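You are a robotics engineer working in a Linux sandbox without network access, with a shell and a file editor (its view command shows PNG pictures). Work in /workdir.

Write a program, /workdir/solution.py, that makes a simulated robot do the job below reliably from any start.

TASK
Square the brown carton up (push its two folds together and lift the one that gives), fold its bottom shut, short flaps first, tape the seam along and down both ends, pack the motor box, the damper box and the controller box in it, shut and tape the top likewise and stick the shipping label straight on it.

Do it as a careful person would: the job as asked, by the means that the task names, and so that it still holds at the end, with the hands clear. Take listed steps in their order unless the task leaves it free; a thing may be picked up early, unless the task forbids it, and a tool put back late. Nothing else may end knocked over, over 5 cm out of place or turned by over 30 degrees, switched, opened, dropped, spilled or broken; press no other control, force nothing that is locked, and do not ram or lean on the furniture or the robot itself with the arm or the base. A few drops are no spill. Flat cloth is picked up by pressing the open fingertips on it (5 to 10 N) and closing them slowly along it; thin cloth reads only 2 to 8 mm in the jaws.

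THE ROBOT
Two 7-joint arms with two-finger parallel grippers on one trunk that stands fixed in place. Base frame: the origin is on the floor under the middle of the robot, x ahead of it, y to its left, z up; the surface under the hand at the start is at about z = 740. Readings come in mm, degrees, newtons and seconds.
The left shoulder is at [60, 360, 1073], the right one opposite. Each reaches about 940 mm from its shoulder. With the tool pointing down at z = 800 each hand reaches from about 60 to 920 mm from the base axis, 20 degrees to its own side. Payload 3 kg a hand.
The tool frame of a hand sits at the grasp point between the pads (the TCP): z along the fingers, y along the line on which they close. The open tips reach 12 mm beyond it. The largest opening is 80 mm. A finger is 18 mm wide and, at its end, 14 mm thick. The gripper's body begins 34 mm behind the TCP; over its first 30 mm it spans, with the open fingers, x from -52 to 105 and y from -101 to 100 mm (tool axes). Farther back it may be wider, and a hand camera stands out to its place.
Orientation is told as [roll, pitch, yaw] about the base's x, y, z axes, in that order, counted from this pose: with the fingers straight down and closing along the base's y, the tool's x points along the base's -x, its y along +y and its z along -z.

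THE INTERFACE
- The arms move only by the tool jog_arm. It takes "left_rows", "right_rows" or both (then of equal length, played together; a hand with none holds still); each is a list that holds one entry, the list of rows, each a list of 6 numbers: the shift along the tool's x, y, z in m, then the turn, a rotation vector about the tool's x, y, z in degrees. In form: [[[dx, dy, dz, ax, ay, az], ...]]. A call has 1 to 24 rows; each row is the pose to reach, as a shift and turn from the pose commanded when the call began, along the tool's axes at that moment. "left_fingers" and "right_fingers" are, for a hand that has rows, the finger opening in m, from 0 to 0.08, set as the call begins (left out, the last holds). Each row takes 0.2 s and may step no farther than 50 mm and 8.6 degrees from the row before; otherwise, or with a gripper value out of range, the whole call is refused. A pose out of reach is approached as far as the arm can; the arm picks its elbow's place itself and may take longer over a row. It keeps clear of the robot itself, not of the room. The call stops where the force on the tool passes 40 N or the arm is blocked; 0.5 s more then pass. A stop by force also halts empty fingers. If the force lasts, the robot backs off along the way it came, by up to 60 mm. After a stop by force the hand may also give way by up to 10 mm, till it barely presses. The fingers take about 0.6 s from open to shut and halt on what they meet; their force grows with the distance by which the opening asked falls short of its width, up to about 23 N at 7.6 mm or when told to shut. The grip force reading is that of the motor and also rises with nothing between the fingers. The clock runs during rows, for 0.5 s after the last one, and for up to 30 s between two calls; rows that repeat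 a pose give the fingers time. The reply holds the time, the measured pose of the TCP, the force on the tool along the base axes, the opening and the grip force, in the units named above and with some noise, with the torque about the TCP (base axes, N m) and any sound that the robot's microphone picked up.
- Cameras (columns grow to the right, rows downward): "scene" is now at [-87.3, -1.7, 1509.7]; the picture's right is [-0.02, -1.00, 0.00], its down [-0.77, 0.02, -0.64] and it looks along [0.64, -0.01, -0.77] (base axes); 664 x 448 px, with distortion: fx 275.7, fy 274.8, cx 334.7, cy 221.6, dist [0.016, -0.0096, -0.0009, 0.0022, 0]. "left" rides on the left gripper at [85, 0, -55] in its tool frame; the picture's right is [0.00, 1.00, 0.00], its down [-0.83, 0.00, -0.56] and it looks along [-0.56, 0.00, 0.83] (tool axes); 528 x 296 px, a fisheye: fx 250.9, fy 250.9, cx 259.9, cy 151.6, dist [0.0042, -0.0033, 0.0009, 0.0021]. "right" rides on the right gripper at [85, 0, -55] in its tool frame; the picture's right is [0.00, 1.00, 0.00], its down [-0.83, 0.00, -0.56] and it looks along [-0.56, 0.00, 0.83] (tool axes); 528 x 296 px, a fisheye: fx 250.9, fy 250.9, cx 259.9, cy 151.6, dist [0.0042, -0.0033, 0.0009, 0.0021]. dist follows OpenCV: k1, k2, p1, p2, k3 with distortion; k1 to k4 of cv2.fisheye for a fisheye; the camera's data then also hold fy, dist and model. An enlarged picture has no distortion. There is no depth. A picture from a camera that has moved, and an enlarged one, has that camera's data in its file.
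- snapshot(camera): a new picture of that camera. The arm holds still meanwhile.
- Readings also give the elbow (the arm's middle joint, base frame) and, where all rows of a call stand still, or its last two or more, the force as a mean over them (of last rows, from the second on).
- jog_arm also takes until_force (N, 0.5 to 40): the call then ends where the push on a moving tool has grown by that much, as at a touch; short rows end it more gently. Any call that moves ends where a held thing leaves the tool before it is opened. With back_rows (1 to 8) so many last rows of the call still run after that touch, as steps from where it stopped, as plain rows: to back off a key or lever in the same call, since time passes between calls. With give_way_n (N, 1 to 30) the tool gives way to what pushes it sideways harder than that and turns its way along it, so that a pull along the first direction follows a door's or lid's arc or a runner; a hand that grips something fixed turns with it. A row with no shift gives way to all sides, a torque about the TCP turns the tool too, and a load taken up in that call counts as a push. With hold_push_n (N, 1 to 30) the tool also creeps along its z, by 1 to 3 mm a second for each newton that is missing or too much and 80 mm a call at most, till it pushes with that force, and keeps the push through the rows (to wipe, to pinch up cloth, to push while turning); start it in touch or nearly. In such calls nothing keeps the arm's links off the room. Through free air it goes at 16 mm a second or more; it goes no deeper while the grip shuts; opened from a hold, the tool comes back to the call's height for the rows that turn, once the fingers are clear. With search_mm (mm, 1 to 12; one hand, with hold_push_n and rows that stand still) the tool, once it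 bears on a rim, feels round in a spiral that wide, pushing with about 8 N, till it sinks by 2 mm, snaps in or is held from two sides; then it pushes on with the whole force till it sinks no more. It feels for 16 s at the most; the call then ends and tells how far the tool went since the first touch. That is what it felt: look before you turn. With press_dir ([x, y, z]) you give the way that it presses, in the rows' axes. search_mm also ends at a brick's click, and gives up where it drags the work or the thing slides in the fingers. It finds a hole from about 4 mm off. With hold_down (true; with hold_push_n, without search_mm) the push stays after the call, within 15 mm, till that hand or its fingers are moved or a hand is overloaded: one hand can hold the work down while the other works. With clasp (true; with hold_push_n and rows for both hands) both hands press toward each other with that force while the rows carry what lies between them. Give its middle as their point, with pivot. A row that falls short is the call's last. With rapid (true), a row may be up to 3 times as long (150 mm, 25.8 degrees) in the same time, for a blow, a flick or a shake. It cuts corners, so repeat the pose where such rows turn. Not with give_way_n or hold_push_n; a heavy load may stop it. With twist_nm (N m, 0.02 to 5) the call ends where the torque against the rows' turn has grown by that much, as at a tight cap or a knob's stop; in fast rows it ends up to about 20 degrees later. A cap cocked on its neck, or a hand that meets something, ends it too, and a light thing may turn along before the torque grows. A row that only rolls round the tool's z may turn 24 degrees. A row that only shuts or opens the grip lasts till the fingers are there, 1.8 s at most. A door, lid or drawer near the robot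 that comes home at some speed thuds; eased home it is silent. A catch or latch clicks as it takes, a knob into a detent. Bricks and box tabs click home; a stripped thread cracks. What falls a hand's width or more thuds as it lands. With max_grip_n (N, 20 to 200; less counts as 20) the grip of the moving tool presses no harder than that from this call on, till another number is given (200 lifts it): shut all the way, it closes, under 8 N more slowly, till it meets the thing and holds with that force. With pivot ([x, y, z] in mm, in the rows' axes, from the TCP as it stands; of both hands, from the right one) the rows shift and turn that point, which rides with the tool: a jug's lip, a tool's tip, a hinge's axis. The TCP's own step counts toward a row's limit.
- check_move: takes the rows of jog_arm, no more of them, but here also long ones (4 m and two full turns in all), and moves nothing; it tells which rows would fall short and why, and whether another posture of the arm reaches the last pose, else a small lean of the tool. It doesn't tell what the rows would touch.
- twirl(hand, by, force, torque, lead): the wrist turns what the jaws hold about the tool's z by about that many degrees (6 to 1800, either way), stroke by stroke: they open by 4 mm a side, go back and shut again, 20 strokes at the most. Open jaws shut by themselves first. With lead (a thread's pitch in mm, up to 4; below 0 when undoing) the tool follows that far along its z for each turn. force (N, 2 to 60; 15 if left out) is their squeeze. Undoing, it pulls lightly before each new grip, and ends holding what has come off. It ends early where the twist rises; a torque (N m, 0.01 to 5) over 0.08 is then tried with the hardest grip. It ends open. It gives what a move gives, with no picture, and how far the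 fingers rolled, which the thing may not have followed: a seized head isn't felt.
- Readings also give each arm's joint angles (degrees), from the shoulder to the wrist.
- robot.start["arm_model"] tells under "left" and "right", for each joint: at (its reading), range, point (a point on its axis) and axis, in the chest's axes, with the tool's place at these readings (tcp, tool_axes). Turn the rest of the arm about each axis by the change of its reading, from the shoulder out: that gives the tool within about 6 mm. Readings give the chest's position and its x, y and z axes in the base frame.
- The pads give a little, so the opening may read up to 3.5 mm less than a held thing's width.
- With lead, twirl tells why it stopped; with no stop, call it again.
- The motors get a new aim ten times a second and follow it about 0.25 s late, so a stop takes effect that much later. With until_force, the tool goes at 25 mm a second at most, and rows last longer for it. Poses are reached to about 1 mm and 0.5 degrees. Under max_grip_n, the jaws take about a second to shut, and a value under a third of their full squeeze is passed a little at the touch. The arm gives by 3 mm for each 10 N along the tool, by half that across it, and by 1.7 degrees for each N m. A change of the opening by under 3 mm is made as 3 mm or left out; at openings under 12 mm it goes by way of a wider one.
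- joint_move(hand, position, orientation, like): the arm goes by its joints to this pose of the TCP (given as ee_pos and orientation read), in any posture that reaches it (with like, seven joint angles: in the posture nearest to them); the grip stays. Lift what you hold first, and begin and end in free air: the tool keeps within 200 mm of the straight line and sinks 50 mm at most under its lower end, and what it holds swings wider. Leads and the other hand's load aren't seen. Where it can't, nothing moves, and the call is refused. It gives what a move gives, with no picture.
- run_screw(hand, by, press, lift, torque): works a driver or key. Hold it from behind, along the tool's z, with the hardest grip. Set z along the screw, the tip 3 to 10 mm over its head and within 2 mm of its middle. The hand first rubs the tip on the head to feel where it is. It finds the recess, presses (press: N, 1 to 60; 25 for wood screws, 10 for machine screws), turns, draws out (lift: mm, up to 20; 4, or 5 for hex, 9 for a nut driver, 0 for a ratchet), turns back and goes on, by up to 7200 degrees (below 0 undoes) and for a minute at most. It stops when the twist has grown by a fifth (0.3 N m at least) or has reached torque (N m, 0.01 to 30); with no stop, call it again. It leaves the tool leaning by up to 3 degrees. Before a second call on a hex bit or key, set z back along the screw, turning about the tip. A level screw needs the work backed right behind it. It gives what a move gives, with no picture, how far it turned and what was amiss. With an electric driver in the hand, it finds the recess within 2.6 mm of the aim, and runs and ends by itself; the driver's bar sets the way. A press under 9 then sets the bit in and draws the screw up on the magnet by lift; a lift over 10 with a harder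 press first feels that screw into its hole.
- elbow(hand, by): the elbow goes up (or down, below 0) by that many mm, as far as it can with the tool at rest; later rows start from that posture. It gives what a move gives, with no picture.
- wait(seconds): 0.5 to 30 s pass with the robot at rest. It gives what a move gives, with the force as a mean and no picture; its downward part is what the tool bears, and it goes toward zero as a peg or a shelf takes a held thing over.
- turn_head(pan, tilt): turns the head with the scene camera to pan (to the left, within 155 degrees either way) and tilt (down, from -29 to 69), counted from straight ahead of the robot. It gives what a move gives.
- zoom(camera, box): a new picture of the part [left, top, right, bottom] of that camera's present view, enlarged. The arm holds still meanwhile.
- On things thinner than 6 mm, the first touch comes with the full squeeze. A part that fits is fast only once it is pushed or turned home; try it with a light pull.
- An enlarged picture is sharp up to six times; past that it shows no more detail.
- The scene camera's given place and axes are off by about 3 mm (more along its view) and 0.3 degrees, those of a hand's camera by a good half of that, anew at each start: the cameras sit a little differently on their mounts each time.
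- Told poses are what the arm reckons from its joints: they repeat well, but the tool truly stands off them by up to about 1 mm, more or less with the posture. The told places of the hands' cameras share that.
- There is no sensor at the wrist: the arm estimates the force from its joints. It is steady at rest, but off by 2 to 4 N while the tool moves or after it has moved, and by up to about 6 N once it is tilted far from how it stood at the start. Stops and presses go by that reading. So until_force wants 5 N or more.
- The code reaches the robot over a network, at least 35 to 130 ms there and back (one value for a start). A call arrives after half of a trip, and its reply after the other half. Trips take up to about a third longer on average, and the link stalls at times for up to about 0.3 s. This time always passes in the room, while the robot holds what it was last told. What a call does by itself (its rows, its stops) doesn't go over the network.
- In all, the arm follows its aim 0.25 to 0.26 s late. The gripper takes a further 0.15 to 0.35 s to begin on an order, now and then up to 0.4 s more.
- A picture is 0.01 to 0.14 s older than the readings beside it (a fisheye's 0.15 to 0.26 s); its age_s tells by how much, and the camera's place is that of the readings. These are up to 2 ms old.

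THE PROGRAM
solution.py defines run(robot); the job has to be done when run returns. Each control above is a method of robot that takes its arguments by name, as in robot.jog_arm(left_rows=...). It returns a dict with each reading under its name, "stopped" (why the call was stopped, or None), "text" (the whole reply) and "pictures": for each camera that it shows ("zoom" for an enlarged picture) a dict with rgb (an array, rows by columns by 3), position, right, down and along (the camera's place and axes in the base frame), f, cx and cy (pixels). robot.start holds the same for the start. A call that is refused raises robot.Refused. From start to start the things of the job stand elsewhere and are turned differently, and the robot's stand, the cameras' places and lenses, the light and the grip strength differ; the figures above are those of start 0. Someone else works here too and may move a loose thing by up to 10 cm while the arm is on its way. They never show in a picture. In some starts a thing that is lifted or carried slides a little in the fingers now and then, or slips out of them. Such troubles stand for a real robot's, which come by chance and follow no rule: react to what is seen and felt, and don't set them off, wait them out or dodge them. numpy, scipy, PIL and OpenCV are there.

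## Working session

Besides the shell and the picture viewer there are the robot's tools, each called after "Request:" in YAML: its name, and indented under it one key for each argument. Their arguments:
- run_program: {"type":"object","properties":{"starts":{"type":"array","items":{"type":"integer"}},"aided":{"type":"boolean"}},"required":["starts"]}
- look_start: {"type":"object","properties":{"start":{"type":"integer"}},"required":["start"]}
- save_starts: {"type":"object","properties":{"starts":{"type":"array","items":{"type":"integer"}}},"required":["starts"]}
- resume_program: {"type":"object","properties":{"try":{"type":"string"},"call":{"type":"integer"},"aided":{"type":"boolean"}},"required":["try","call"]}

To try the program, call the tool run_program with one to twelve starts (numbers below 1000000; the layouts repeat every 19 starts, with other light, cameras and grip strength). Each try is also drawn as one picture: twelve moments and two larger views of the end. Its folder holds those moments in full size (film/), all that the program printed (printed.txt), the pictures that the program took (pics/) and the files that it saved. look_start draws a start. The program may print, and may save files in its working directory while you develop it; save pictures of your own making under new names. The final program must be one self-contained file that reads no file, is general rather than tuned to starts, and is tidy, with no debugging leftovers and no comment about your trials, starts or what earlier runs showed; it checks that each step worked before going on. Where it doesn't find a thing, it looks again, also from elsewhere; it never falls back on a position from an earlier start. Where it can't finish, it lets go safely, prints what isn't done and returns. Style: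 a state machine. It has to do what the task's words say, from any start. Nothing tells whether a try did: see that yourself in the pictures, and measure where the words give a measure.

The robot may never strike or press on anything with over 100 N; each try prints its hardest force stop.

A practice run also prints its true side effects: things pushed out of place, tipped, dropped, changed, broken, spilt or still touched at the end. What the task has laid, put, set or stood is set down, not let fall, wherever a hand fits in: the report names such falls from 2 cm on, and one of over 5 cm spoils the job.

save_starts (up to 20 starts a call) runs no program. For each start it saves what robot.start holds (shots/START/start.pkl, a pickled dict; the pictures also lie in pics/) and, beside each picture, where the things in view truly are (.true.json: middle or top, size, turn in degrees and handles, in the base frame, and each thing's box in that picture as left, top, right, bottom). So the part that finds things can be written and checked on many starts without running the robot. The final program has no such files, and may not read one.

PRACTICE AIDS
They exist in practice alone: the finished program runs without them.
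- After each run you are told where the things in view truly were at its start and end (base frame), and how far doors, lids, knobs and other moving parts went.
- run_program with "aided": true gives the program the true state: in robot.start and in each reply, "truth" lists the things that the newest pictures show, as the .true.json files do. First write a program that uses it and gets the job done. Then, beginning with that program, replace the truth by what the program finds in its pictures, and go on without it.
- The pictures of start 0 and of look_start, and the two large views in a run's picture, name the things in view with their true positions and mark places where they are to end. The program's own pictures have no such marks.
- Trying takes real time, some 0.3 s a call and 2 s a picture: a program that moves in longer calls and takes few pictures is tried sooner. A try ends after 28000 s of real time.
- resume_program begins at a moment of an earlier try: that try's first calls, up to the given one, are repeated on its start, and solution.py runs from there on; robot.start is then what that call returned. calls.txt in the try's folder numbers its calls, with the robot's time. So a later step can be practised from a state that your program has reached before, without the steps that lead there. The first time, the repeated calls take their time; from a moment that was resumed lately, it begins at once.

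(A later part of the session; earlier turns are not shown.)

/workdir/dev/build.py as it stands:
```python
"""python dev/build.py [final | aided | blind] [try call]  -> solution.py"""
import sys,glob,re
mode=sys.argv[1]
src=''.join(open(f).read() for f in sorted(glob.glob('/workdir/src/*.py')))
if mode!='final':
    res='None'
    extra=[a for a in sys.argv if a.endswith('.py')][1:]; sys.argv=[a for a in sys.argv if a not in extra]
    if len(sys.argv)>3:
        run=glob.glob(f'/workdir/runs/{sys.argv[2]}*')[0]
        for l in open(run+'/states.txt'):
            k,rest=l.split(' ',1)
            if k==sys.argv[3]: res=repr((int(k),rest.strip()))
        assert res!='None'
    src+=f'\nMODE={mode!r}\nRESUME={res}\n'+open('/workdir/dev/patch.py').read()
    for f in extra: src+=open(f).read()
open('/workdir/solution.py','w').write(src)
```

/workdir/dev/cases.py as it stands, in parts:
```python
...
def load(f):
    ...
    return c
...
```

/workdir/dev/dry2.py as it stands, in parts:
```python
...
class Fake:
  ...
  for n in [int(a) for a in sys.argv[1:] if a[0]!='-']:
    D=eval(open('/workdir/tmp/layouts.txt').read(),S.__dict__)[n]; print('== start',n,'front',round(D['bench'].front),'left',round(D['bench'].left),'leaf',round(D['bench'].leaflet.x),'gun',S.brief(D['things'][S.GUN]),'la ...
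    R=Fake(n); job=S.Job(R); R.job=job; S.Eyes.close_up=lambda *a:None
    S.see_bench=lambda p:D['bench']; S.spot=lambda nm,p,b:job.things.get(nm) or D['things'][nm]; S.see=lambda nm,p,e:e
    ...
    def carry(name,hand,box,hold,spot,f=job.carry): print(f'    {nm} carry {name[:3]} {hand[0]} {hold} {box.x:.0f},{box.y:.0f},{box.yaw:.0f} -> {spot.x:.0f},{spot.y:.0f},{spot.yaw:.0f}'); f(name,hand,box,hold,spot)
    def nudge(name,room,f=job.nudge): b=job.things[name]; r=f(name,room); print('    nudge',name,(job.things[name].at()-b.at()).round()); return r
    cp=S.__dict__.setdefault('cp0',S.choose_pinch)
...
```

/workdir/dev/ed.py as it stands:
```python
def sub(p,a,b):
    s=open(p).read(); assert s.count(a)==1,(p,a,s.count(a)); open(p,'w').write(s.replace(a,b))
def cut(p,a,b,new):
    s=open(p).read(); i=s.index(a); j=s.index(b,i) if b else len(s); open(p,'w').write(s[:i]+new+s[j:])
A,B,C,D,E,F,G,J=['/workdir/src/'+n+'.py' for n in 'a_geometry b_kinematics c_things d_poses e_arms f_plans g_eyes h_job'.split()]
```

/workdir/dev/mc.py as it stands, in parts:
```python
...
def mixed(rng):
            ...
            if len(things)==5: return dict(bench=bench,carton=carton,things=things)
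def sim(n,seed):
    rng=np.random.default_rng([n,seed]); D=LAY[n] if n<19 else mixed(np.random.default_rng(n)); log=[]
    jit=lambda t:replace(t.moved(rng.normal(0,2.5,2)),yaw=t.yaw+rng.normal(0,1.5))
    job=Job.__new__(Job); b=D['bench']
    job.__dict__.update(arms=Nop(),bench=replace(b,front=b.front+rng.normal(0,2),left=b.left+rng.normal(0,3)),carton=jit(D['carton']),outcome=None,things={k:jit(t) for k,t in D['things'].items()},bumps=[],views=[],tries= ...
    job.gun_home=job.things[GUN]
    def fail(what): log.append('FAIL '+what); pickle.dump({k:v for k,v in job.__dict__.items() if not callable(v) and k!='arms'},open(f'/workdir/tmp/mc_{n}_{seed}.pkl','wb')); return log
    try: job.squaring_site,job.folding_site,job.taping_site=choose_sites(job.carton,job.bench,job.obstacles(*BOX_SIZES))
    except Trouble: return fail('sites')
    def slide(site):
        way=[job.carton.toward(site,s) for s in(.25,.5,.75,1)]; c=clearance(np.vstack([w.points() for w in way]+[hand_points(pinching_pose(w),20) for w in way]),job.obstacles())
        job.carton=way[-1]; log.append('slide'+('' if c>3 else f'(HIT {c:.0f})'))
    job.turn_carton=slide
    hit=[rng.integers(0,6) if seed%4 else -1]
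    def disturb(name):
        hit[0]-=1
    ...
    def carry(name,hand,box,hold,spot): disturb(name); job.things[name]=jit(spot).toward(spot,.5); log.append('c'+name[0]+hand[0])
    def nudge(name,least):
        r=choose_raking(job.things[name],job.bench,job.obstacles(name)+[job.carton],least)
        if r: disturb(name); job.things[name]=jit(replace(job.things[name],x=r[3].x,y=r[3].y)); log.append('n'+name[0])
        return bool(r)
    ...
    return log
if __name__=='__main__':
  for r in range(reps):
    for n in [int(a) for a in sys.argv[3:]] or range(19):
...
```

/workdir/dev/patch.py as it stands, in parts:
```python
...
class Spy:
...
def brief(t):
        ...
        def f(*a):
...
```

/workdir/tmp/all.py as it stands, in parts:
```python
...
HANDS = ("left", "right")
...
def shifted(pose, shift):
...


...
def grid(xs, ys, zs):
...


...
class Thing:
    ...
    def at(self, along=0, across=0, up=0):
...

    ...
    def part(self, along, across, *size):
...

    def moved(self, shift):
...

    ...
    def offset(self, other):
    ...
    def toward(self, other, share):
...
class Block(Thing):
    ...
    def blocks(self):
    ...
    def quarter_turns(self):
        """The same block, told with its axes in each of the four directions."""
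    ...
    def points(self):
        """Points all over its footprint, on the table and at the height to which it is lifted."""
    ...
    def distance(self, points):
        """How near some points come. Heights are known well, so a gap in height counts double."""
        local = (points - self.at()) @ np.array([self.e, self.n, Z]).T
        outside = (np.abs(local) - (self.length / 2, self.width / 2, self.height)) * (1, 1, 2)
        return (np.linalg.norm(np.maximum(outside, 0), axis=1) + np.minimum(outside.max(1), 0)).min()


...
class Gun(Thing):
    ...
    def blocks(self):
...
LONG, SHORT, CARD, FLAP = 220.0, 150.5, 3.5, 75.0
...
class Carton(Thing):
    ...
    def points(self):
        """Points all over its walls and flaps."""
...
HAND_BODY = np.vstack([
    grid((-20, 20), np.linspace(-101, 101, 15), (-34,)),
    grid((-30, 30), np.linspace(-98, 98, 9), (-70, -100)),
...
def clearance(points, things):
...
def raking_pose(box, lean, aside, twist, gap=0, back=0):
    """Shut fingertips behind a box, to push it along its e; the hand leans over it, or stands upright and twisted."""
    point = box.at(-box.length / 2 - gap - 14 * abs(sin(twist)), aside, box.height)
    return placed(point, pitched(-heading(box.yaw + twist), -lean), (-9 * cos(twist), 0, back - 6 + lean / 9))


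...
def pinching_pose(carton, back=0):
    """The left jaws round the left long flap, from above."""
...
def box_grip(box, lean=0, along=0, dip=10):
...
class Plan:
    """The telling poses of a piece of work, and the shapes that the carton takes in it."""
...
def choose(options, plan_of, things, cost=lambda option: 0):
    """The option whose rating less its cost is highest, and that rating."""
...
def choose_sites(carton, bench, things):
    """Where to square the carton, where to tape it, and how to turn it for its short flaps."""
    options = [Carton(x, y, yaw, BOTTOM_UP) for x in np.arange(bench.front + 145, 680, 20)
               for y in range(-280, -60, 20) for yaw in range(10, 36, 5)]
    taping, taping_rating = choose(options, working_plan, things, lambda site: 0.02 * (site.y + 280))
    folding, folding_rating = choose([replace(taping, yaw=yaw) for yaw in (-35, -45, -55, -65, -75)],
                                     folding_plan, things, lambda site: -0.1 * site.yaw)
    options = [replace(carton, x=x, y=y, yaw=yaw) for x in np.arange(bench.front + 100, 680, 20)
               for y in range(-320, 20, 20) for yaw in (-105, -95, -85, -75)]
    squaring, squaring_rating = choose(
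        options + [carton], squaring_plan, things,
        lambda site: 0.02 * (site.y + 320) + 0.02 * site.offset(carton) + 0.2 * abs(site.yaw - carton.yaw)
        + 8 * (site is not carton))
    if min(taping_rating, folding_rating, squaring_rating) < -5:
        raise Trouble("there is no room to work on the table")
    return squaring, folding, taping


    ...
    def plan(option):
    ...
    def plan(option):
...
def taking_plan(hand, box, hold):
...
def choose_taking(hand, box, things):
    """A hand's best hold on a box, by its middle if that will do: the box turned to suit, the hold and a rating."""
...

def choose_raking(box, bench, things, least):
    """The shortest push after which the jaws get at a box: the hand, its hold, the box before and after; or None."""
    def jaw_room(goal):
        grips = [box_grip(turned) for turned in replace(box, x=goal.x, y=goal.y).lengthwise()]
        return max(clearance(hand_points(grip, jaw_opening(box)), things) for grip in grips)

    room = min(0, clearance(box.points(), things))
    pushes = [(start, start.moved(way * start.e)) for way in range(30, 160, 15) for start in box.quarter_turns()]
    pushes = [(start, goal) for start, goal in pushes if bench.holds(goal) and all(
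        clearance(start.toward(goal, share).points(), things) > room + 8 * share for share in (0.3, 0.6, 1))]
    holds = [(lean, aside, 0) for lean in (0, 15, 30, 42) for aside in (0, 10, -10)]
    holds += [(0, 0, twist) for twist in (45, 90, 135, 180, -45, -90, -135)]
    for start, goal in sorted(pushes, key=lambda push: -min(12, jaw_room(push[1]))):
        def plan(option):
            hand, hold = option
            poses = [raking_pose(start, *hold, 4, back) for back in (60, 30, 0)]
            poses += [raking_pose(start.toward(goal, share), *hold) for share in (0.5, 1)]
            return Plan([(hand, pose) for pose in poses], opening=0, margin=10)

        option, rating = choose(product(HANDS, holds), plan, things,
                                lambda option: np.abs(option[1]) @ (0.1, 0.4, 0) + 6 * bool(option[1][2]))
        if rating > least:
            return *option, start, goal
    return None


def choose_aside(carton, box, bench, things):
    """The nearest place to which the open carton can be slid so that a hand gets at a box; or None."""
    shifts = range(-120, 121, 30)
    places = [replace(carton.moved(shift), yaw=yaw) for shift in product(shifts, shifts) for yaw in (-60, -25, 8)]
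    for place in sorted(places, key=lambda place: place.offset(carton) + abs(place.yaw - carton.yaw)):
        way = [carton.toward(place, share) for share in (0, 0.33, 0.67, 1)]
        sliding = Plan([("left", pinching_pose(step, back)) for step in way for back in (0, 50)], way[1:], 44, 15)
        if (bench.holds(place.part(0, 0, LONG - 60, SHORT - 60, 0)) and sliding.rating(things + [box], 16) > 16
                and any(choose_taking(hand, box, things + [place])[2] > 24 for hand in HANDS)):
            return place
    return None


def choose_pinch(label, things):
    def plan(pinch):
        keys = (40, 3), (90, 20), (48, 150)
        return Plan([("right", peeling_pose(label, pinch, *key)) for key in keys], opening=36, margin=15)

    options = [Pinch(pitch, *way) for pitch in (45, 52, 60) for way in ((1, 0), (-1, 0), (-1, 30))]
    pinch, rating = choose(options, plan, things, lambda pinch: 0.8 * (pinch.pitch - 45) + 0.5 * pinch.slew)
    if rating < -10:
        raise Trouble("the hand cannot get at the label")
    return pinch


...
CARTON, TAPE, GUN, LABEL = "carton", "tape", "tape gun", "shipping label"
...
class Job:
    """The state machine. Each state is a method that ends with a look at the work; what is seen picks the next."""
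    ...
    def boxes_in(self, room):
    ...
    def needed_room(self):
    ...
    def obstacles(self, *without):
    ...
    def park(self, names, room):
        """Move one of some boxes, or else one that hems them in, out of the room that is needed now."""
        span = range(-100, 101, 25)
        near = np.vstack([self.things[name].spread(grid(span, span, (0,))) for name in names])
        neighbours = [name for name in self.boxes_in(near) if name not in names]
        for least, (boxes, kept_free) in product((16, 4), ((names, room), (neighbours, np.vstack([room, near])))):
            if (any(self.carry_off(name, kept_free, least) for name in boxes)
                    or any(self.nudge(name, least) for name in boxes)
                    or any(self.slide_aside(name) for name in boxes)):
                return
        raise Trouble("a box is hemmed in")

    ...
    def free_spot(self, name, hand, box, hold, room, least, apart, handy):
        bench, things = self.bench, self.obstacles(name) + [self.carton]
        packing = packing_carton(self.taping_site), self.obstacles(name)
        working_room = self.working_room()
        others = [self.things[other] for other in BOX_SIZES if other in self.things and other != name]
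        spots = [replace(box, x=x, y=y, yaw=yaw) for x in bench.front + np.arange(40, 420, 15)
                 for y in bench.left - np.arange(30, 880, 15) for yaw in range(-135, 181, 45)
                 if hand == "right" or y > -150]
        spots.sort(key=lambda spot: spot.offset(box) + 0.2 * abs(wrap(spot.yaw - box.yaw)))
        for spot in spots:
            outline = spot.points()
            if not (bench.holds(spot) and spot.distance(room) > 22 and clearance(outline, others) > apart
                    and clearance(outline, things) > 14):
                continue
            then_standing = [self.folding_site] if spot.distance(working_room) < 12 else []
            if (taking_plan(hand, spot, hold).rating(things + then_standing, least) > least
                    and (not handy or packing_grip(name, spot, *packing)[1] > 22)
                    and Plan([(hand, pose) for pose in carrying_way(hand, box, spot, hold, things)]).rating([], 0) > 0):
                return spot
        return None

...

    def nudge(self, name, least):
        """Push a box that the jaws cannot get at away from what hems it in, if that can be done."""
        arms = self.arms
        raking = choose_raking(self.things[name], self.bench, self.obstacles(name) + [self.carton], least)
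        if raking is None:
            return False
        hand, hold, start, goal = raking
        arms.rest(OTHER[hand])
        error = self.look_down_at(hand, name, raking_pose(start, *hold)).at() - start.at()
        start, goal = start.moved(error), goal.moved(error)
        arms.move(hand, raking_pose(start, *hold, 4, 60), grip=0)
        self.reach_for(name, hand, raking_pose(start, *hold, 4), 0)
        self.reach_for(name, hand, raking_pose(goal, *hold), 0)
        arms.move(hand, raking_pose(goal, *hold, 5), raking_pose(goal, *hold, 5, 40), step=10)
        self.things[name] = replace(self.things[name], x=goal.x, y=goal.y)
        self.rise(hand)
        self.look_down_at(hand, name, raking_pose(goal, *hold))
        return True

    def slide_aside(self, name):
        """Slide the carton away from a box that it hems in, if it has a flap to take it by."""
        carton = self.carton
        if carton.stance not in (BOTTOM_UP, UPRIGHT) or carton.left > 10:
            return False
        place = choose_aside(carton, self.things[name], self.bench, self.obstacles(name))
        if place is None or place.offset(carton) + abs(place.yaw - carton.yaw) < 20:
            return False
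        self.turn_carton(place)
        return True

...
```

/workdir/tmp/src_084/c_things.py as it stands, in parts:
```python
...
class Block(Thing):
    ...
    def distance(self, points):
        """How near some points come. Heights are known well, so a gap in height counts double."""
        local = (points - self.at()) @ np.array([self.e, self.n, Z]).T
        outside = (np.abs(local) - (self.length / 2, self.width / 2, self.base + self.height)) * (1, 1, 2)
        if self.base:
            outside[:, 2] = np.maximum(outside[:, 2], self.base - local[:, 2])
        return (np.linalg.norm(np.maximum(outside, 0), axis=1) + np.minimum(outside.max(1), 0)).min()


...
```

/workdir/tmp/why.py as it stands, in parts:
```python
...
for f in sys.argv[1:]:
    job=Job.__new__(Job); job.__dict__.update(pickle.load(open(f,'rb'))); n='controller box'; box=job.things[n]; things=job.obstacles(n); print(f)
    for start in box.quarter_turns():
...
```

```bash
cd /workdir && python - <<'E'
import sys; sys.path.insert(0,'dev')
from ed import *
cut(F,'def choose_raking(','def choose_aside(','''def raking_plan(hand, hold, start, goal):
    poses = [raking_pose(start, *hold, 4, back) for back in (60, 30, 0)]
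    poses += [raking_pose(start.toward(goal, share), *hold) for share in (0.5, 1)]
    return Plan([(hand, pose) for pose in poses], opening=0, margin=10)


def choose_raking(box, room, bench, things, least):
    """A short push that frees a box for the jaws or gets it out of some room, or None.

    A push is told by the hand, its hold and the box before and after.
    """
    def merit(place):
        taking = max(choose_taking(hand, place, things)[2] for hand in HANDS)
        return min(28, taking) + np.clip(place.distance(room), 0, 16) / 2

    gap, present = min(0, clearance(box.points(), things)), merit(box)
    pushes = [(start, start.moved(way * start.e)) for way in range(30, 160, 15) for start in box.quarter_turns()]
    pushes = [(merit(goal), start, goal) for start, goal in pushes if bench.holds(goal) and all(
        clearance(start.toward(goal, share).points(), things) > gap + 8 * share for share in (0.3, 0.6, 1))]
    holds = [(lean, aside, 0) for lean in (0, 15, 30, 42) for aside in (0, 10, -10)]
    holds += [(0, 0, twist) for twist in (45, 90, 135, 180, -45, -90, -135)]
    for _, start, goal in sorted((push for push in pushes if push[0] > present + 2), key=lambda push: -push[0]):
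        option, rating = choose(product(HANDS, holds), lambda option: raking_plan(*option, start, goal), things,
                                lambda option: np.abs(option[1]) @ (0.1, 0.4, 0) + 6 * bool(option[1][2]))
        if rating > least:
            return *option, start, goal
    return None


''')
cut(F,'def choose_aside(','def choose_pinch(','''def choose_aside(carton, box, room, bench, things):
    """The nearest place to which the open carton can be slid so that a hand gets at a box; or None."""
    plans = [taking_plan(hand, *choose_taking(hand, box, things)[:2]) for hand in HANDS]
    raking = choose_raking(box, room, bench, things, 10)
    if raking:
        plans.append(replace(raking_plan(*raking), shapes=[raking[-1]]))
    plans = [plan for plan in plans if plan.rating(things) > 10]
    shifts = range(-120, 121, 30)
    places = [replace(carton.moved(shift), yaw=yaw) for shift in product(shifts, shifts) for yaw in (-60, -25, 8)]
    for place in sorted(places, key=lambda place: place.offset(carton) + abs(place.yaw - carton.yaw)):
        way = [carton.toward(place, share) for share in (0, 0.33, 0.67, 1)]
        sliding = Plan([("left", pinching_pose(step, back)) for step in way for back in (0, 50)], way[1:], 44, 15)
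        if (bench.holds(place.part(0, 0, LONG - 60, SHORT - 60, 0))
                and any(clearance(plan.points(), [place]) > 15 and plan.rating([place], 10) > 10 for plan in plans)
                and sliding.rating(things + [box], 16) > 16):
            return place
    return None


''')
sub(F,'squaring_rating) < -5:','squaring_rating) < -20:')
sub(J,'''any(self.nudge(name, least) for name in boxes)
                    or any(self.slide_aside(name) for name in boxes)):''','''any(self.nudge(name, kept_free, least) for name in boxes)
                    or any(self.slide_aside(name, kept_free) for name in boxes)):''')
sub(J,'def nudge(self, name, least):','def nudge(self, name, room, least):')
sub(J,'"""Push a box that the jaws cannot get at away from what hems it in, if that can be done."""','"""Push a box that cannot be carried off away from what hems it in, if that can be done."""')
sub(J,'choose_raking(self.things[name], self.bench,','choose_raking(self.things[name], room, self.bench,')
sub(J,'def slide_aside(self, name):','def slide_aside(self, name, room):')
sub(J,'choose_aside(carton, self.things[name], self.bench,','choose_aside(carton, self.things[name], room, self.bench,')
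# the label's free end stands out over the table
sub(C,'''        outside = (np.abs(local) - (self.length / 2, self.width / 2, self.height)) * (1, 1, 2)
''','''        if self.base:
            local[:, 2] -= self.base
        outside = (np.abs(local) - (self.length / 2, self.width / 2, self.height)) * (1, 1, 2)
''')
E
grep -n "Block(\|\.part(" src/*.py | cut -c1-150; grep -n "label feeder" -A12 shots/0/pics/000_scene.true.json | tr -d ' \n' | cut -c1-400
```

```text
src/c_things.py:28:        return Block(*self.at(along, across)[:2], self.yaw, *size)
src/c_things.py:45:class Block(Thing):
src/c_things.py:107:        return [self.part(-89, -18, 126, 24, 48), self.part(36, 10, 106, 106, 58),
src/c_things.py:108:                self.part(110, -30, 90, 66, 58)]
src/c_things.py:120:        return [self.part(-26, 0, 118, 120, 75), self.part(0, 0, 114, 76, 76)]
src/c_things.py:188:        return [self.part(*(low + high)[:2] / 2, *(high - low)[:2], high[2])]
src/c_things.py:210:        slope = [self.leaflet.part(100 + 0.64 * (height - 54), 0, 200, self.leaflet.width, height)
src/c_things.py:212:        columns = [Block(*SHOULDER[hand][:2], 0, 230, 230, 600) for hand in HANDS]
src/c_things.py:213:        neighbours = [Block(self.front + ahead, self.left + across, 0, *size) for ahead, across, *size in NEIGHBOURS]
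src/f_plans.py:152:    return Block(x, y, 0, 10, 10, z - TABLE + 10)
src/f_plans.py:210:        if (bench.holds(place.part(0, 0, LONG - 60, SHORT - 60, 0))
src/g_eyes.py:190:    return Bench(front, left, Block(*middle[:2], yaw, 0, max(420, 830 - np.ptp(ends)), 265))
src/g_eyes.py:209:        guesses = [Block(*place, yaw, *BOX_SIZES[name]) for yaw in (0, 45, 90, 135)]
src/g_eyes.py:278:    tops = [view.cover(carton.part(0, 0, LONG + 10, SHORT + 20, 0, carton.rim).solids()) > 0 for view in views]
src/g_eyes.py:287:    mouth = carton.part(0, 0, LONG, SHORT, 0, carton.rim).solids()
1:{"time_s":0.0,"things":[{"name":"browncarton","centre":[576.0,-64.0,742.0],"size":[220.0,101.0,4.0],"yaw":-103.0,"tilt":0,"foot_top_z":[740.0,743.0]},{"name":"motorbox","centre":[430.0,62.0,765.0],"size":[56.0,56.0,50.0],"yaw":165.0,"tilt":0,"foot_top_z":[740.0,790.0],"box":[300,234,321,260]},{"name":"browncartoninside","top":[532.0,-54.0,818.0],"size":[208.0,138.0],"yaw":-103.0},{"name":"damper
```

```bash
cd /workdir && python - <<'E'
import sys; sys.path.insert(0,'dev')
from ed import *
sub(C,'''        if self.base:
            local[:, 2] -= self.base
''','')
sub(C,'''        """How near some points come. Heights are known well, so a gap in height counts double."""
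        local = (points - self.at()) @''','''        """How near some points come to it or to its mirror image under its base. A gap in height counts double."""
        local = (points - self.at(up=self.base)) @''')
sub(C,"self.part(0, 0, 114, 76, 76)]","self.part(0, 0, 114, 76, 8, 68)]")
M='/workdir/dev/mc.py'
sub(M,"def nudge(name,least):","def nudge(name,room,least):"); sub(M,"choose_raking(job.things[name],job.bench","choose_raking(job.things[name],room,job.bench")
E
export OMP_NUM_THREADS=1; mkdir -p tmp/old; mv tmp/mc_*.pkl tmp/old; (timeout 560 python dev/mc.py 0 1 134 152 166 > tmp/a.txt 2>&1 & sleep 3; timeout 280 python dev/mc.py 1 1 114 131 156; timeout 250 python dev/mc.py 102 1 14;  wait; cat tmp/a.txt)
```

```text
114 1 cmr SL SQ ST RO Pm cdr Pd nc !c ccl Pc 11s
131 1 cmr !c SL SQ ST RO Pm cdr Pd HEM HEM HEM HEM HEM FAIL pack 63s
156 1 cmr ccr SQ ST RO !m Pm Pd Pc 37s
14 102 cmr !c SL SQ ST RO Pm Pd HEM HEM HEM HEM HEM FAIL pack 74s
134 0 SL SQ ST RO Pm Pd ccl Pc 8s
152 0 cdr SL SQ ST RO cmr Pm Pd slide ccl slide Pc 18s
166 0 cmr cdr HEM FAIL clear_table 108s
```

```bash
cd /workdir && python - <<'E'
import sys; sys.path.insert(0,'dev')
from ed import *
sub(C,"self.part(0, 0, 114, 76, 8, 68)]","self.part(0, 0, 114, 76, 11, 65)]")
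sub(C,"np.linspace(-101, 101, 15), (-34,)),","np.linspace(-101, 101, 15), (-34, -52)),")
E
export OMP_NUM_THREADS=1; (timeout 560 python dev/mc.py 0 1 134 152 > tmp/a.txt 2>&1 & sleep 3; timeout 280 python dev/mc.py 1 1 114; wait; cat tmp/a.txt); python tmp/why.py tmp/mc_131_1.pkl tmp/mc_14_102.pkl; python - <<'E'
import warnings; warnings.simplefilter('ignore')
import sys,pickle; sys.path.insert(0,'/workdir/dev')
from mcshow import *
job=Job.__new__(Job); job.__dict__.update(pickle.load(open('tmp/mc_166_0.pkl','rb'))); n='controller box'; b=job.things[n]
room=job.needed_room(); print(S.brief(b),b.distance(room),job.boxes_in(room),[(h,round(choose_taking(h,b,job.obstacles(n)+[job.carton])[2])) for h in HANDS],S.brief(job.squaring_site))
things=job.obstacles(n)+[job.carton]; B=job.bench; ok=[]
for x in B.front+np.arange(40,420,15):
  for y in B.left-np.arange(30,880,15):
    for yaw in (0,45,90,135):
      s=replace(b,x=x,y=y,yaw=yaw)
      if B.holds(s) and s.distance(room)>12 and clearance(s.points(),things)>10: ok.append((round(x-B.front),round(y-B.left),yaw,round(s.distance(room)),round(clearance(s.points(),things)),[round(choose_taking(h,s,things)[2]) for h in HANDS]))
print(len(ok)); print(sorted(ok,key=lambda o:-max(o[-1]))[:12])
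E
```

```text
114 1 cmr SL SQ ST RO Pm cdr Pd nc !c ccl Pc 12s
134 0 SL SQ ST RO Pm Pd ccl Pc 8s
152 0 cdr SL SQ ST RO cmr Pm Pd slide nc ccr slide Pc 20s
tmp/mc_131_1.pkl
  dir 130 free 11 now 12 holds True [(-84, 'l', (15, 25, 0), -21), (-84, 'l', (30, 25, 0), -21)] (-100, 'l', (0, 0, -90), -5)
  dir -140 free 25 now 12 holds True [(-10, 'l', (42, 25, 0), -2), (-10, 'r', (42, 25, 0), -2)] (-10, 'l', (42, 25, 0), -2)
  dir -50 free 12 now 12 holds True [(-23, 'l', (0, 0, 90), -6), (-23, 'r', (0, 0, 90), -6)] (-23, 'l', (0, 0, 90), -6)
  dir 40 free -24 now 12 holds True [(-38, 'l', (0, 0, -45), -9), (-38, 'r', (0, 0, -45), -9)] (-38, 'l', (0, 0, -45), -9)
tmp/mc_14_102.pkl
  dir 142 free 7 now 11 holds True [(-72, 'l', (42, 25, 0), -18), (-72, 'r', (42, 25, 0), -18)] (-100, 'l', (0, 0, -45), 6)
  dir -128 free 23 now 11 holds True [(17, 'r', (42, 25, 0), 4), (-2, 'r', (30, 25, 0), -1)] (17, 'r', (42, 25, 0), 4)
  dir -38 free 8 now 11 holds True [(-32, 'r', (0, 0, 45), -8), (-39, 'r', (0, 0, 90), -10)] (-32, 'r', (0, 0, 45), -8)
  dir 52 free -15 now 11 holds True [(11, 'r', (0, 0, 45), 3), (10, 'r', (0, -25, 0), 4)] (10, 'r', (0, -25, 0), 4)
B(489.8 52.4 126.2 90 52 30 0) -17.962138239484844 ['controller box'] [('left', 40), ('right', 40)] C(449.3 -120 -75 lying 2 0 0 0 0 False)
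58
[(40, -60, 90, 17, 25, [40, 40]), (40, -75, 90, 17, 40, [40, 40]), (40, -90, 90, 13, 55, [40, 37]), (70, -90, 0, 14, 74, [21, 40]), (70, -105, 0, 14, 89, [40, 38]), (85, -90, 0, 14, 74, [23, 40]), (100, -90, 0, 14, 74, [25, 40]), (115, -90, 0, 14, 74, [27, 40]), (145, -75, 45, 17, 35, [30, 40]), (160, -60, 45, 20, 20, [31, 40]), (160, -75, 45, 14, 35, [32, 40]), (175, -60, 45, 17, 20, [33, 40])]
```

```bash
cd /workdir && python - <<'E'
import sys; sys.path.insert(0,'dev')
from ed import *
sub(F,'''    holds = [(lean, aside, 0) for lean in (0, 15, 30, 42) for aside in (0, 10, -10)]
    holds += [(0, 0, twist) for twist in (45, 90, 135, 180, -45, -90, -135)]
    for _, start, goal in sorted((push for push in pushes if push[0] > present + 2), key=lambda push: -push[0]):
''','''    for _, start, goal in sorted((push for push in pushes if push[0] > present + 2), key=lambda push: -push[0]):
        corner = start.width / 2 - 10
        holds = [(lean, aside, 0) for lean in (0, 15, 30, 42) for aside in (0, 10, -10, corner, -corner)]
        holds += [(0, 0, twist) for twist in (45, 90, 135, 180, -45, -90, -135)]
''')
sub(J,"spot.distance(room) > 22 and clearance(outline, others) > apart\n                    and clearance(outline, things) > 14):","spot.distance(room) > 6 + min(least, 16)\n                    and clearance(outline, others) > apart and clearance(outline, things) > 14):")
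E
export OMP_NUM_THREADS=1; (timeout 560 python dev/mc.py 0 1 166 > tmp/a.txt 2>&1 & sleep 3; timeout 280 python dev/mc.py 1 1 131;  timeout 280 python dev/mc.py 102 1 14; wait; cat tmp/a.txt); python - <<'E'
import warnings; warnings.simplefilter('ignore')
import sys,pickle; sys.path.insert(0,'/workdir/dev')
from mcshow import *
job=Job.__new__(Job); job.__dict__.update(pickle.load(open('tmp/old/mc_134_0.pkl','rb'))); n='controller box'; b=job.things[n]; L=job.things[LABEL]
t,hold,r=choose_taking('left',b,job.obstacles(n)+[job.carton]); print(S.brief(t),hold,r,S.brief(L))
dense=np.vstack([grid(np.linspace(-20,20,9),np.linspace(-101,101,60),np.linspace(-34,-70,12)),grid(np.linspace(-30,30,9),np.linspace(-98,98,60),np.linspace(-70,-100,8))])
for lift in(0,20,45,90):
    p,R=shifted(box_grip(t,*hold),lift*Z); print(lift,[round(k.distance(p+dense@R.T)) for k in L.blocks()])
E
```

```text
131 1 cmr !c SL SQ ST RO Pm cdr Pd HEM HEM HEM HEM HEM FAIL pack 80s
14 102 cmr !c SL SQ ST RO Pm Pd slide nc ccr slide Pc 26s
166 0 cmr cdr ccr SL SQ ST RO Pm cdr Pd Pc 79s
B(687.9 245.1 -111.1 90 52 30 0) (25, -31.0, 7) -36.28443952737003 L(793.2 184.7 188.3 75)
0 [-11, 11]
20 [2, 17]
45 [37, 51]
90 [122, 126]
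```

```bash
cd /workdir && python - <<'E'
import sys; sys.path.insert(0,'dev')
from ed import *
M='/workdir/dev/mc.py'
sub(M,"def sim(n,seed):","def sim(n,seed,saved=None):")
sub(M,"    try: job.squaring_site,job.folding_site,job.taping_site=choose_sites(","    try:\n      if saved: job.__dict__.update(saved); seed=0\n      if not saved or 'taping_site' not in saved: job.squaring_site,job.folding_site,job.taping_site=choose_sites(")
sub(M,"if __name__=='__main__':\n","if __name__=='__main__' and sys.argv[-1].endswith('pkl'):\n  for f in sys.argv[3:]: t=time.time(); print(f,' '.join(sim(0,0,pickle.load(open(f,'rb')))),f'{time.time()-t:.0f}s',flush=True)\nelif __name__=='__main__':\n")
E
export OMP_NUM_THREADS=1; rm tmp/mc_*.pkl; (timeout 560 python dev/mc.py 0 1 tmp/old/mc_{134_0,152_0,166_0}.pkl > tmp/a.txt 2>&1 & sleep 3; timeout 500 python dev/mc.py 1 1 tmp/old/mc_{134_1,156_1,131_1}.pkl; wait; cat tmp/a.txt)
```

```text
tmp/old/mc_134_1.pkl HEM HEM HEM HEM HEM FAIL pack 35s
tmp/old/mc_156_1.pkl cmr ccr SQ ST RO Pm Pd Pc 38s
tmp/old/mc_131_1.pkl HEM HEM HEM HEM HEM FAIL pack 71s
tmp/old/mc_134_0.pkl HEM HEM HEM HEM HEM FAIL pack 36s
tmp/old/mc_152_0.pkl nc ccr Pc 1s
tmp/old/mc_166_0.pkl ccr SL SQ ST RO Pm cdr Pd Pc 23s
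```

```bash
cd /workdir && python - <<'E'
import sys; sys.path.insert(0,'dev')
from ed import *
sub(F,'''        holds = [(lean, aside, 0) for lean in (0, 15, 30, 42) for aside in (0, 10, -10, corner, -corner)]
''','''        holds = list(product((0, 15, 30, 42), (0, 10, -10, corner, -corner), (0, 22, -22)))
''')
sub(D,'''the hand leans over it, or stands upright and twisted."""''','''the hand may lean over it and be twisted."""''')
E
export OMP_NUM_THREADS=1; rm tmp/mc_*.pkl; (timeout 560 python dev/mc.py 0 1 tmp/old/mc_{134_0,134_1}.pkl > tmp/a.txt 2>&1 & sleep 3; timeout 500 python dev/mc.py 1 1 tmp/old/mc_131_1.pkl; wait; cat tmp/a.txt)
```

```text
tmp/old/mc_131_1.pkl HEM HEM HEM HEM HEM FAIL pack 125s
tmp/old/mc_134_0.pkl nc nc ccl Pc 11s
tmp/old/mc_134_1.pkl nc nc ccl Pc 10s
```

```bash
cd /workdir && python - <<'E'
import sys; sys.path.insert(0,'dev')
from ed import *
P='/workdir/dev/dry2.py'
sub(P,"D=eval(open('/workdir/tmp/layouts.txt').read(),S.__dict__)[n];","D=LAY[n] if n<19 else mixed(np.random.default_rng(n));")
sub(P,"R=Fake(n);","R=Fake(n%19);")
sub(P,"def nudge(name,room,f=job.nudge): b=job.things[name]; r=f(name,room); print('    nudge',name,(job.things[name].at()-b.at()).round()); return r","def nudge(name,*a,f=job.nudge): b=job.things[name]; r=f(name,*a); r and print('    nudge',name,(job.things[name].at()-b.at()).round()); return r")
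sub(P,"if __name__=='__main__':","LAY=eval(open('/workdir/tmp/layouts.txt').read(),S.__dict__); from all import *\nm=open('/workdir/dev/mc.py').read(); exec(m[m.index('def mixed'):m.index('def sim')])\nif __name__=='__main__':")
E
export OMP_NUM_THREADS=1; rm -f tmp/mc_*.pkl; timeout 3400 python dev/mc.py 1 1 $(seq 200 330) > tmp/mc0.txt 2>&1 & sleep 4; cd /workdir; timeout 3400 python -u dev/dry2.py $(seq 400 459) > tmp/d0.txt 2>&1; wait; echo finished
```

```text
Still running in the background as job /tmp/bash_jobs.1000/2f56aff402cd (pid 17344).
```

```bash
cd /workdir; cat /tmp/bash_jobs.1000/2f56aff402cd/rc 2>/dev/null; wc -l tmp/mc0.txt tmp/d0.txt; grep "FAIL\|HIT\|Error" tmp/mc0.txt | cut -c1-200 | head -30; ps aux | grep python | head
```

```text
   52 tmp/mc0.txt
  352 tmp/d0.txt
  404 total
203 1 cmr cdr SL SQ ST RO Pm Pd HEM HEM HEM HEM HEM FAIL pack 26s
247 1 cmr ccr SL SQ ST RO Pm cdr Pd !c nc HEM HEM HEM FAIL pack 50s
agent    17348  0.0  0.0   7696  3272 ?        S    18:01   0:00 timeout 3400 python dev/mc.py 1 1 200 201 202 203 204 205 206 207 208 209 210 211 212 213 214 215 216 217 218 219 220 221 222 223 224 225 226 227 228 229 230 231 232 233 234 235 236 237 238 239 240 241 242 243 244 245 246 247 248 249 250 251 252 253 254 255 256 257 258 259 260 261 262 263 264 265 266 267 268 269 270 271 272 273 274 275 276 277 278 279 280 281 282 283 284 285 286 287 288 289 290 291 292 293 294 295 296 297 298 299 300 301 302 303 304 305 306 307 308 309 310 311 312 313 314 315 316 317 318 319 320 321 322 323 324 325 326 327 328 329 330
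agent    17353  0.0  0.0   7696  3232 ?        S    18:01   0:00 timeout 3400 python -u dev/dry2.py 400 401 402 403 404 405 406 407 408 409 410 411 412 413 414 415 416 417 418 419 420 421 422 423 424 425 426 427 428 429 430 431 432 433 434 435 436 437 438 439 440 441 442 443 444 445 446 447 448 449 450 451 452 453 454 455 456 457 458 459
agent    17709  0.0  0.0   4320  2640 ?        S    18:22   0:00 grep python
```

```bash
cd /workdir; grep -v "right clear -[12] tape gun\|ratings\|calls\|slide C\| carry \|slow" tmp/d0.txt | cut -c1-200 | head -60
```

```text
== start 400 front 438 left 159 leaf 920 gun G(663.7 -613.2 -12.6 0) lab L(748.2 -2.5 181.0 75)
    nudge controller box [-44.   8.   0.]
    lay_label:2033 gap ((19, 'AB', 'H1H2'), 2)
    lay_label:2034 gap ((19, 'AB', 'H1H2'), 0)
== start 401 front 485 left 154 leaf 878 gun G(703.1 -638.3 15.8 0) lab L(760.1 -16.7 180.6 75)
    stand_carton:1739 left margin 6 row 3/3 [45, 63, -3, 36, 1, 66, 8] sw -3
    stand_carton:1740 left margin 7 row 1/3 [45, 63, -3, 36, 1, 66, 8] sw -3
    tape:1815 use_gun:1843 right margin 8 row 12/12 [-11, 59, 9, 38, 62, 102, 79] sw 8
== start 402 front 441 left 164 leaf 891 gun G(659.5 -619.6 23.9 0) lab L(787.9 -6.9 173.8 75)
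== start 403 front 330 left 159 leaf 693 gun G(568.7 -659.2 -6.1 0) lab L(692.8 7.6 217.3 75)
    tape:1815 lay_tape:1925 right clear 4 bench
    roll_over:1946 left margin -23 row 1/4 [-18, 71, 81, 143, -10, -56, 25] sw 70
   TROUBLE lay_label Trouble('the hand cannot get at the label')
== start 404 front 290 left 164 leaf 753 gun G(561.8 -674.2 5.0 0) lab L(606.7 75.1 198.4 75)
    nudge controller box [-30.   4.   0.]
    lay_label:2032 gap ((19, 'AB', 'H1H2'), 4)
    lay_label:2033 gap ((19, 'AB', 'H1H2'), 0)
== start 405 front 483 left 259 leaf 864 gun G(684.3 -521.6 0.5 0) lab L(826.3 105.6 218.3 75)
    tape:1815 lay_tape:1923 right margin 5 row 13/13 [-17, -22, -2, 169, 75, 89, -34] sw 1
    tape:1815 lay_tape:1924 right margin 4 row 1/4 [-34, -19, 15, 170, 78, 95, -44] sw -5
    tape:1815 lay_tape:1925 right margin 5 row 2/13 [-35, -10, 15, 169, 77, 91, -52] sw -3
    roll_over:1946 right clear 6 tape gun
    lay_label:2033 gap ((15, 'AB', 'H1H2'), 0)
    lay_label:2035 right margin 5 row 8/8 [17, 68, 0, 35, 4, 112, 97] sw 0
    lay_label:2036 right margin -99 row 1/5 None sw None
== start 406 front 438 left 300 leaf 906 gun G(667.5 -468.7 20.5 0) lab L(765.1 164.2 220.0 75)
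== start 407 front 441 left 159 leaf 911 gun G(696.5 -640.9 -12.4 0) lab L(765.6 23.3 194.9 75)
== start 408 front 483 left 204 leaf 889 gun G(705.2 -575.3 27.6 0) lab L(756.1 40.4 184.2 75)
== start 409 front 288 left 164 leaf 761 gun G(502.1 -619.4 22.1 0) lab L(568.7 0.4 181.0 75)
    slide_carton:1675 gap ((12, 'WA', 'FW'), 2)
    slide_carton:1676 gap ((11, 'WA', 'FW'), 2)
    square:1703 left margin 6 row 5/5 [31, -43, 0, 168, 10, 48, -50] sw 0
    tape:1815 lay_tape:1923 right clear 5 bench
    tape:1815 lay_tape:1925 right clear 2 bench
    roll_over:1945 approach:1393 left JM margin (-21.534560178182318, [-19, 62, 84, 144, -7, -55, 32], 61) [ 388.5 -139.9 1110.3]
    roll_over:1946 left margin -23 row 1/4 [-18, 71, 81, 144, -10, -56, 25] sw 70
    roll_over:1950 left clear 5 shipping label
== start 410 front 483 left 208 leaf 945 gun G(708.0 -631.5 4.2 0) lab L(797.2 98.8 199.0 75)
== start 411 front 388 left 203 leaf 785 gun G(613.5 -577.0 3.4 0) lab L(687.9 43.2 180.7 75)
== start 412 front 391 left 154 leaf 860 gun G(629.0 -625.5 1.6 0) lab L(693.8 -2.2 183.8 75)
== start 413 front 388 left 312 leaf 852 gun G(610.5 -494.0 3.5 0) lab L(686.8 168.5 187.7 75)
    nudge controller box [-75.   2.   0.]
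    lay_label:2032 gap ((17, 'AB', 'H1H2'), 4)
    lay_label:2033 gap ((16, 'AB', 'H1H2'), 0)
== start 414 front 281 left 208 leaf 729 gun G(503.7 -552.3 8.3 0) lab L(585.8 56.2 181.0 75)
    nudge controller box [-74.  12.   0.]
    roll_over:1946 right clear 5 tape gun
== start 415 front 483 left 160 leaf 935 gun G(742.1 -567.4 11.4 0) lab L(788.1 1.7 180.6 75)
== start 416 front 330 left 312 leaf 795 gun G(579.4 -480.6 -10.9 0) lab L(675.0 184.7 151.2 75)
== start 417 front 441 left 306 leaf 836 gun G(647.0 -475.9 7.7 0) lab L(798.4 184.7 150.8 75)
    lay_label:2023 right margin 7 row 6/8 [50, 85, -29, 37, -20, 21, -179] sw -30
    lay_label:2033 gap ((5, 'AB', 'H1H2'), 0)
    lay_label:2035 gap ((10, 'WA', 'EF'), 7)
== start 418 front 337 left 163 leaf 802 gun G(556.6 -653.5 -1.3 0) lab L(644.2 3.0 181.7 75)
== start 419 front 485 left 306 leaf 959 gun G(745.2 -527.3 7.5 0) lab L(784.5 204.9 207.1 75)
    stand_carton:1739 left margin 7 row 4/4 [43, 63, 3, 36, -5, 66, 10] sw 2
    stand_carton:1740 left margin 7 row 1/3 [43, 63, 3, 37, -5, 65, 10] sw 2
    roll_over:1946 right clear 5 tape gun
    nudge controller box [-19.  23.   0.]
== start 420 front 427 left 160 leaf 880 gun G(699.0 -620.6 0.4 0) lab L(721.8 17.7 193.2 75)
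```

```bash
cd /workdir; awk 'length>120 {print FILENAME": "FNR}' src/*.py; python dev/build.py final; wc -l solution.py; python -m pyflakes solution.py 2>/dev/null | head; python - <<'E'
import ast,re
src=open('solution.py').read()
t=ast.parse(src)
names=[]
for n in t.body:
    if isinstance(n,(ast.FunctionDef,ast.ClassDef)): names.append(n.name)
    if isinstance(n,ast.ClassDef):
        for m in n.body:
            if isinstance(m,ast.FunctionDef): names.append(m.name)
    if isinstance(n,ast.Assign):
        for x in n.targets:
            for y in ast.walk(x):
                if isinstance(y,ast.Name): names.append(y.id)
for n in names:
    if len(re.findall(r'\b'+n+r'\b',src))<2: print('unused',n)
E
cat tmp/mc0.txt | cut -c1-120 | tail -55
```

```text
2064 solution.py
200 1 ccr SL SQ ST RO Pm cdr Pd !c Pc 18s
201 1 cmr SQ ST RO Pm Pd nc !c ccl Pc 23s
202 1 cmr cdr cmr ccr SL SQ ST RO Pm !d cdr Pd Pc 33s
203 1 cmr cdr SL SQ ST RO Pm Pd HEM HEM HEM HEM HEM FAIL pack 26s
204 1 cmr cdr SL SQ ST RO Pm Pd !c Pc 6s
205 1 !m cmr cdr ccr SL SQ ST RO cmr Pm Pd Pc 37s
206 1 cmr cdr SL SQ ST RO Pm Pd nc !c nc Pc 36s
207 1 !m cmr ccr SL SQ ST RO Pm Pd Pc 34s
208 1 !m cmr SL SQ ST RO Pm Pd ccl Pc 22s
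209 1 !m cmr SL SQ ST RO Pm Pd Pc 9s
210 1 cmr !c SL SQ ST RO Pm Pd nc Pc 17s
211 1 !m cmr ccr SQ ST RO Pm Pd Pc 23s
212 1 ccr SL SQ ST RO cmr !m Pm Pd Pc 17s
213 1 !m cmr SQ ST RO Pm Pd Pc 8s
214 1 cmr !c SL SQ ST RO Pm cdr Pd Pc 20s
215 1 cdr SQ ST cmr RO Pm !d cdr Pd nc Pc 18s
216 1 cmr cdr !c ccr SL SQ ST RO Pm Pd Pc 38s
217 1 !m cmr SL SQ ST RO Pm cdr Pd ccr Pc 15s
218 1 cmr SL SQ ST RO Pm Pd !c slide ccr ccr slide Pc 14s
219 1 !m cmr cdr SL SQ ST RO Pm Pd ccr Pc 44s
220 1 cmr SL SQ ST RO Pm cdr Pd nc !c Pc 10s
221 1 cmr SL SQ ST RO Pm !d Pd ccl Pc 12s
222 1 SL SQ ST RO !m cmr Pm Pd ccr Pc 19s
223 1 cmr SQ ST RO Pm !d Pd Pc 10s
224 1 cmr SL SQ ST RO Pm Pd Pc 10s
225 1 !m cmr ccr SQ ST RO Pm Pd Pc 21s
226 1 cmr ccr SL SQ ST RO Pm !d Pd Pc 26s
227 1 cmr SQ ST RO Pm Pd Pc 21s
228 1 cmr SL SQ ST RO !m Pm Pd Pc 23s
229 1 ccr SQ ST RO Pm !d Pd Pc 15s
230 1 cmr !c SQ ST RO Pm cdr Pd nc ccr Pc 20s
231 1 cmr SL SQ ST RO Pm Pd nc !c nc ccl Pc 14s
232 1 cmr cdr !c nc ccr SL SQ ST RO Pm Pd Pc 32s
233 1 cmr cdr !c ccr SL SQ ST RO Pm Pd ccr Pc 72s
234 1 cmr cdr ccr SL SQ ST RO Pm !d cdr Pd Pc 11s
235 1 cdr SQ ST RO !m cmr Pm Pd nc Pc 21s
236 1 SL SQ ST cmr RO Pm Pd nc Pc 24s
237 1 cmr SL SQ ST RO Pm Pd nc !c Pc 9s
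238 1 cmr nc SQ ST RO Pm !d Pd Pc 30s
239 1 !m cmr SL SQ ST RO Pm Pd ccl Pc 21s
240 1 cmr ccr SQ ST RO Pm !d Pd Pc 17s
241 1 cmr SL SQ ST RO Pm cdr Pd !c ccr Pc 11s
242 1 cmr cdr ccr SQ ST RO !m cmr Pm Pd Pc 24s
243 1 ccr SL SQ ST RO Pm !d Pd Pc 25s
244 1 cmr cdr SL SQ ST RO Pm Pd !c ccr Pc 33s
245 1 !m cmr cdr SL SQ ST RO Pm Pd ccl Pc 47s
246 1 SL SQ ST RO Pm Pd ccr Pc 11s
247 1 cmr ccr SL SQ ST RO Pm cdr Pd !c nc HEM HEM HEM FAIL pack 50s
248 1 cmr ccr SL SQ ST RO Pm Pd !c ccr Pc 23s
249 1 !m cmr SL SQ ST RO Pm cdr Pd Pc 19s
250 1 SL SQ ST !m RO Pm Pd Pc 26s
251 1 cmr cdr !c SL SQ ST RO Pm Pd Pc 34s
```

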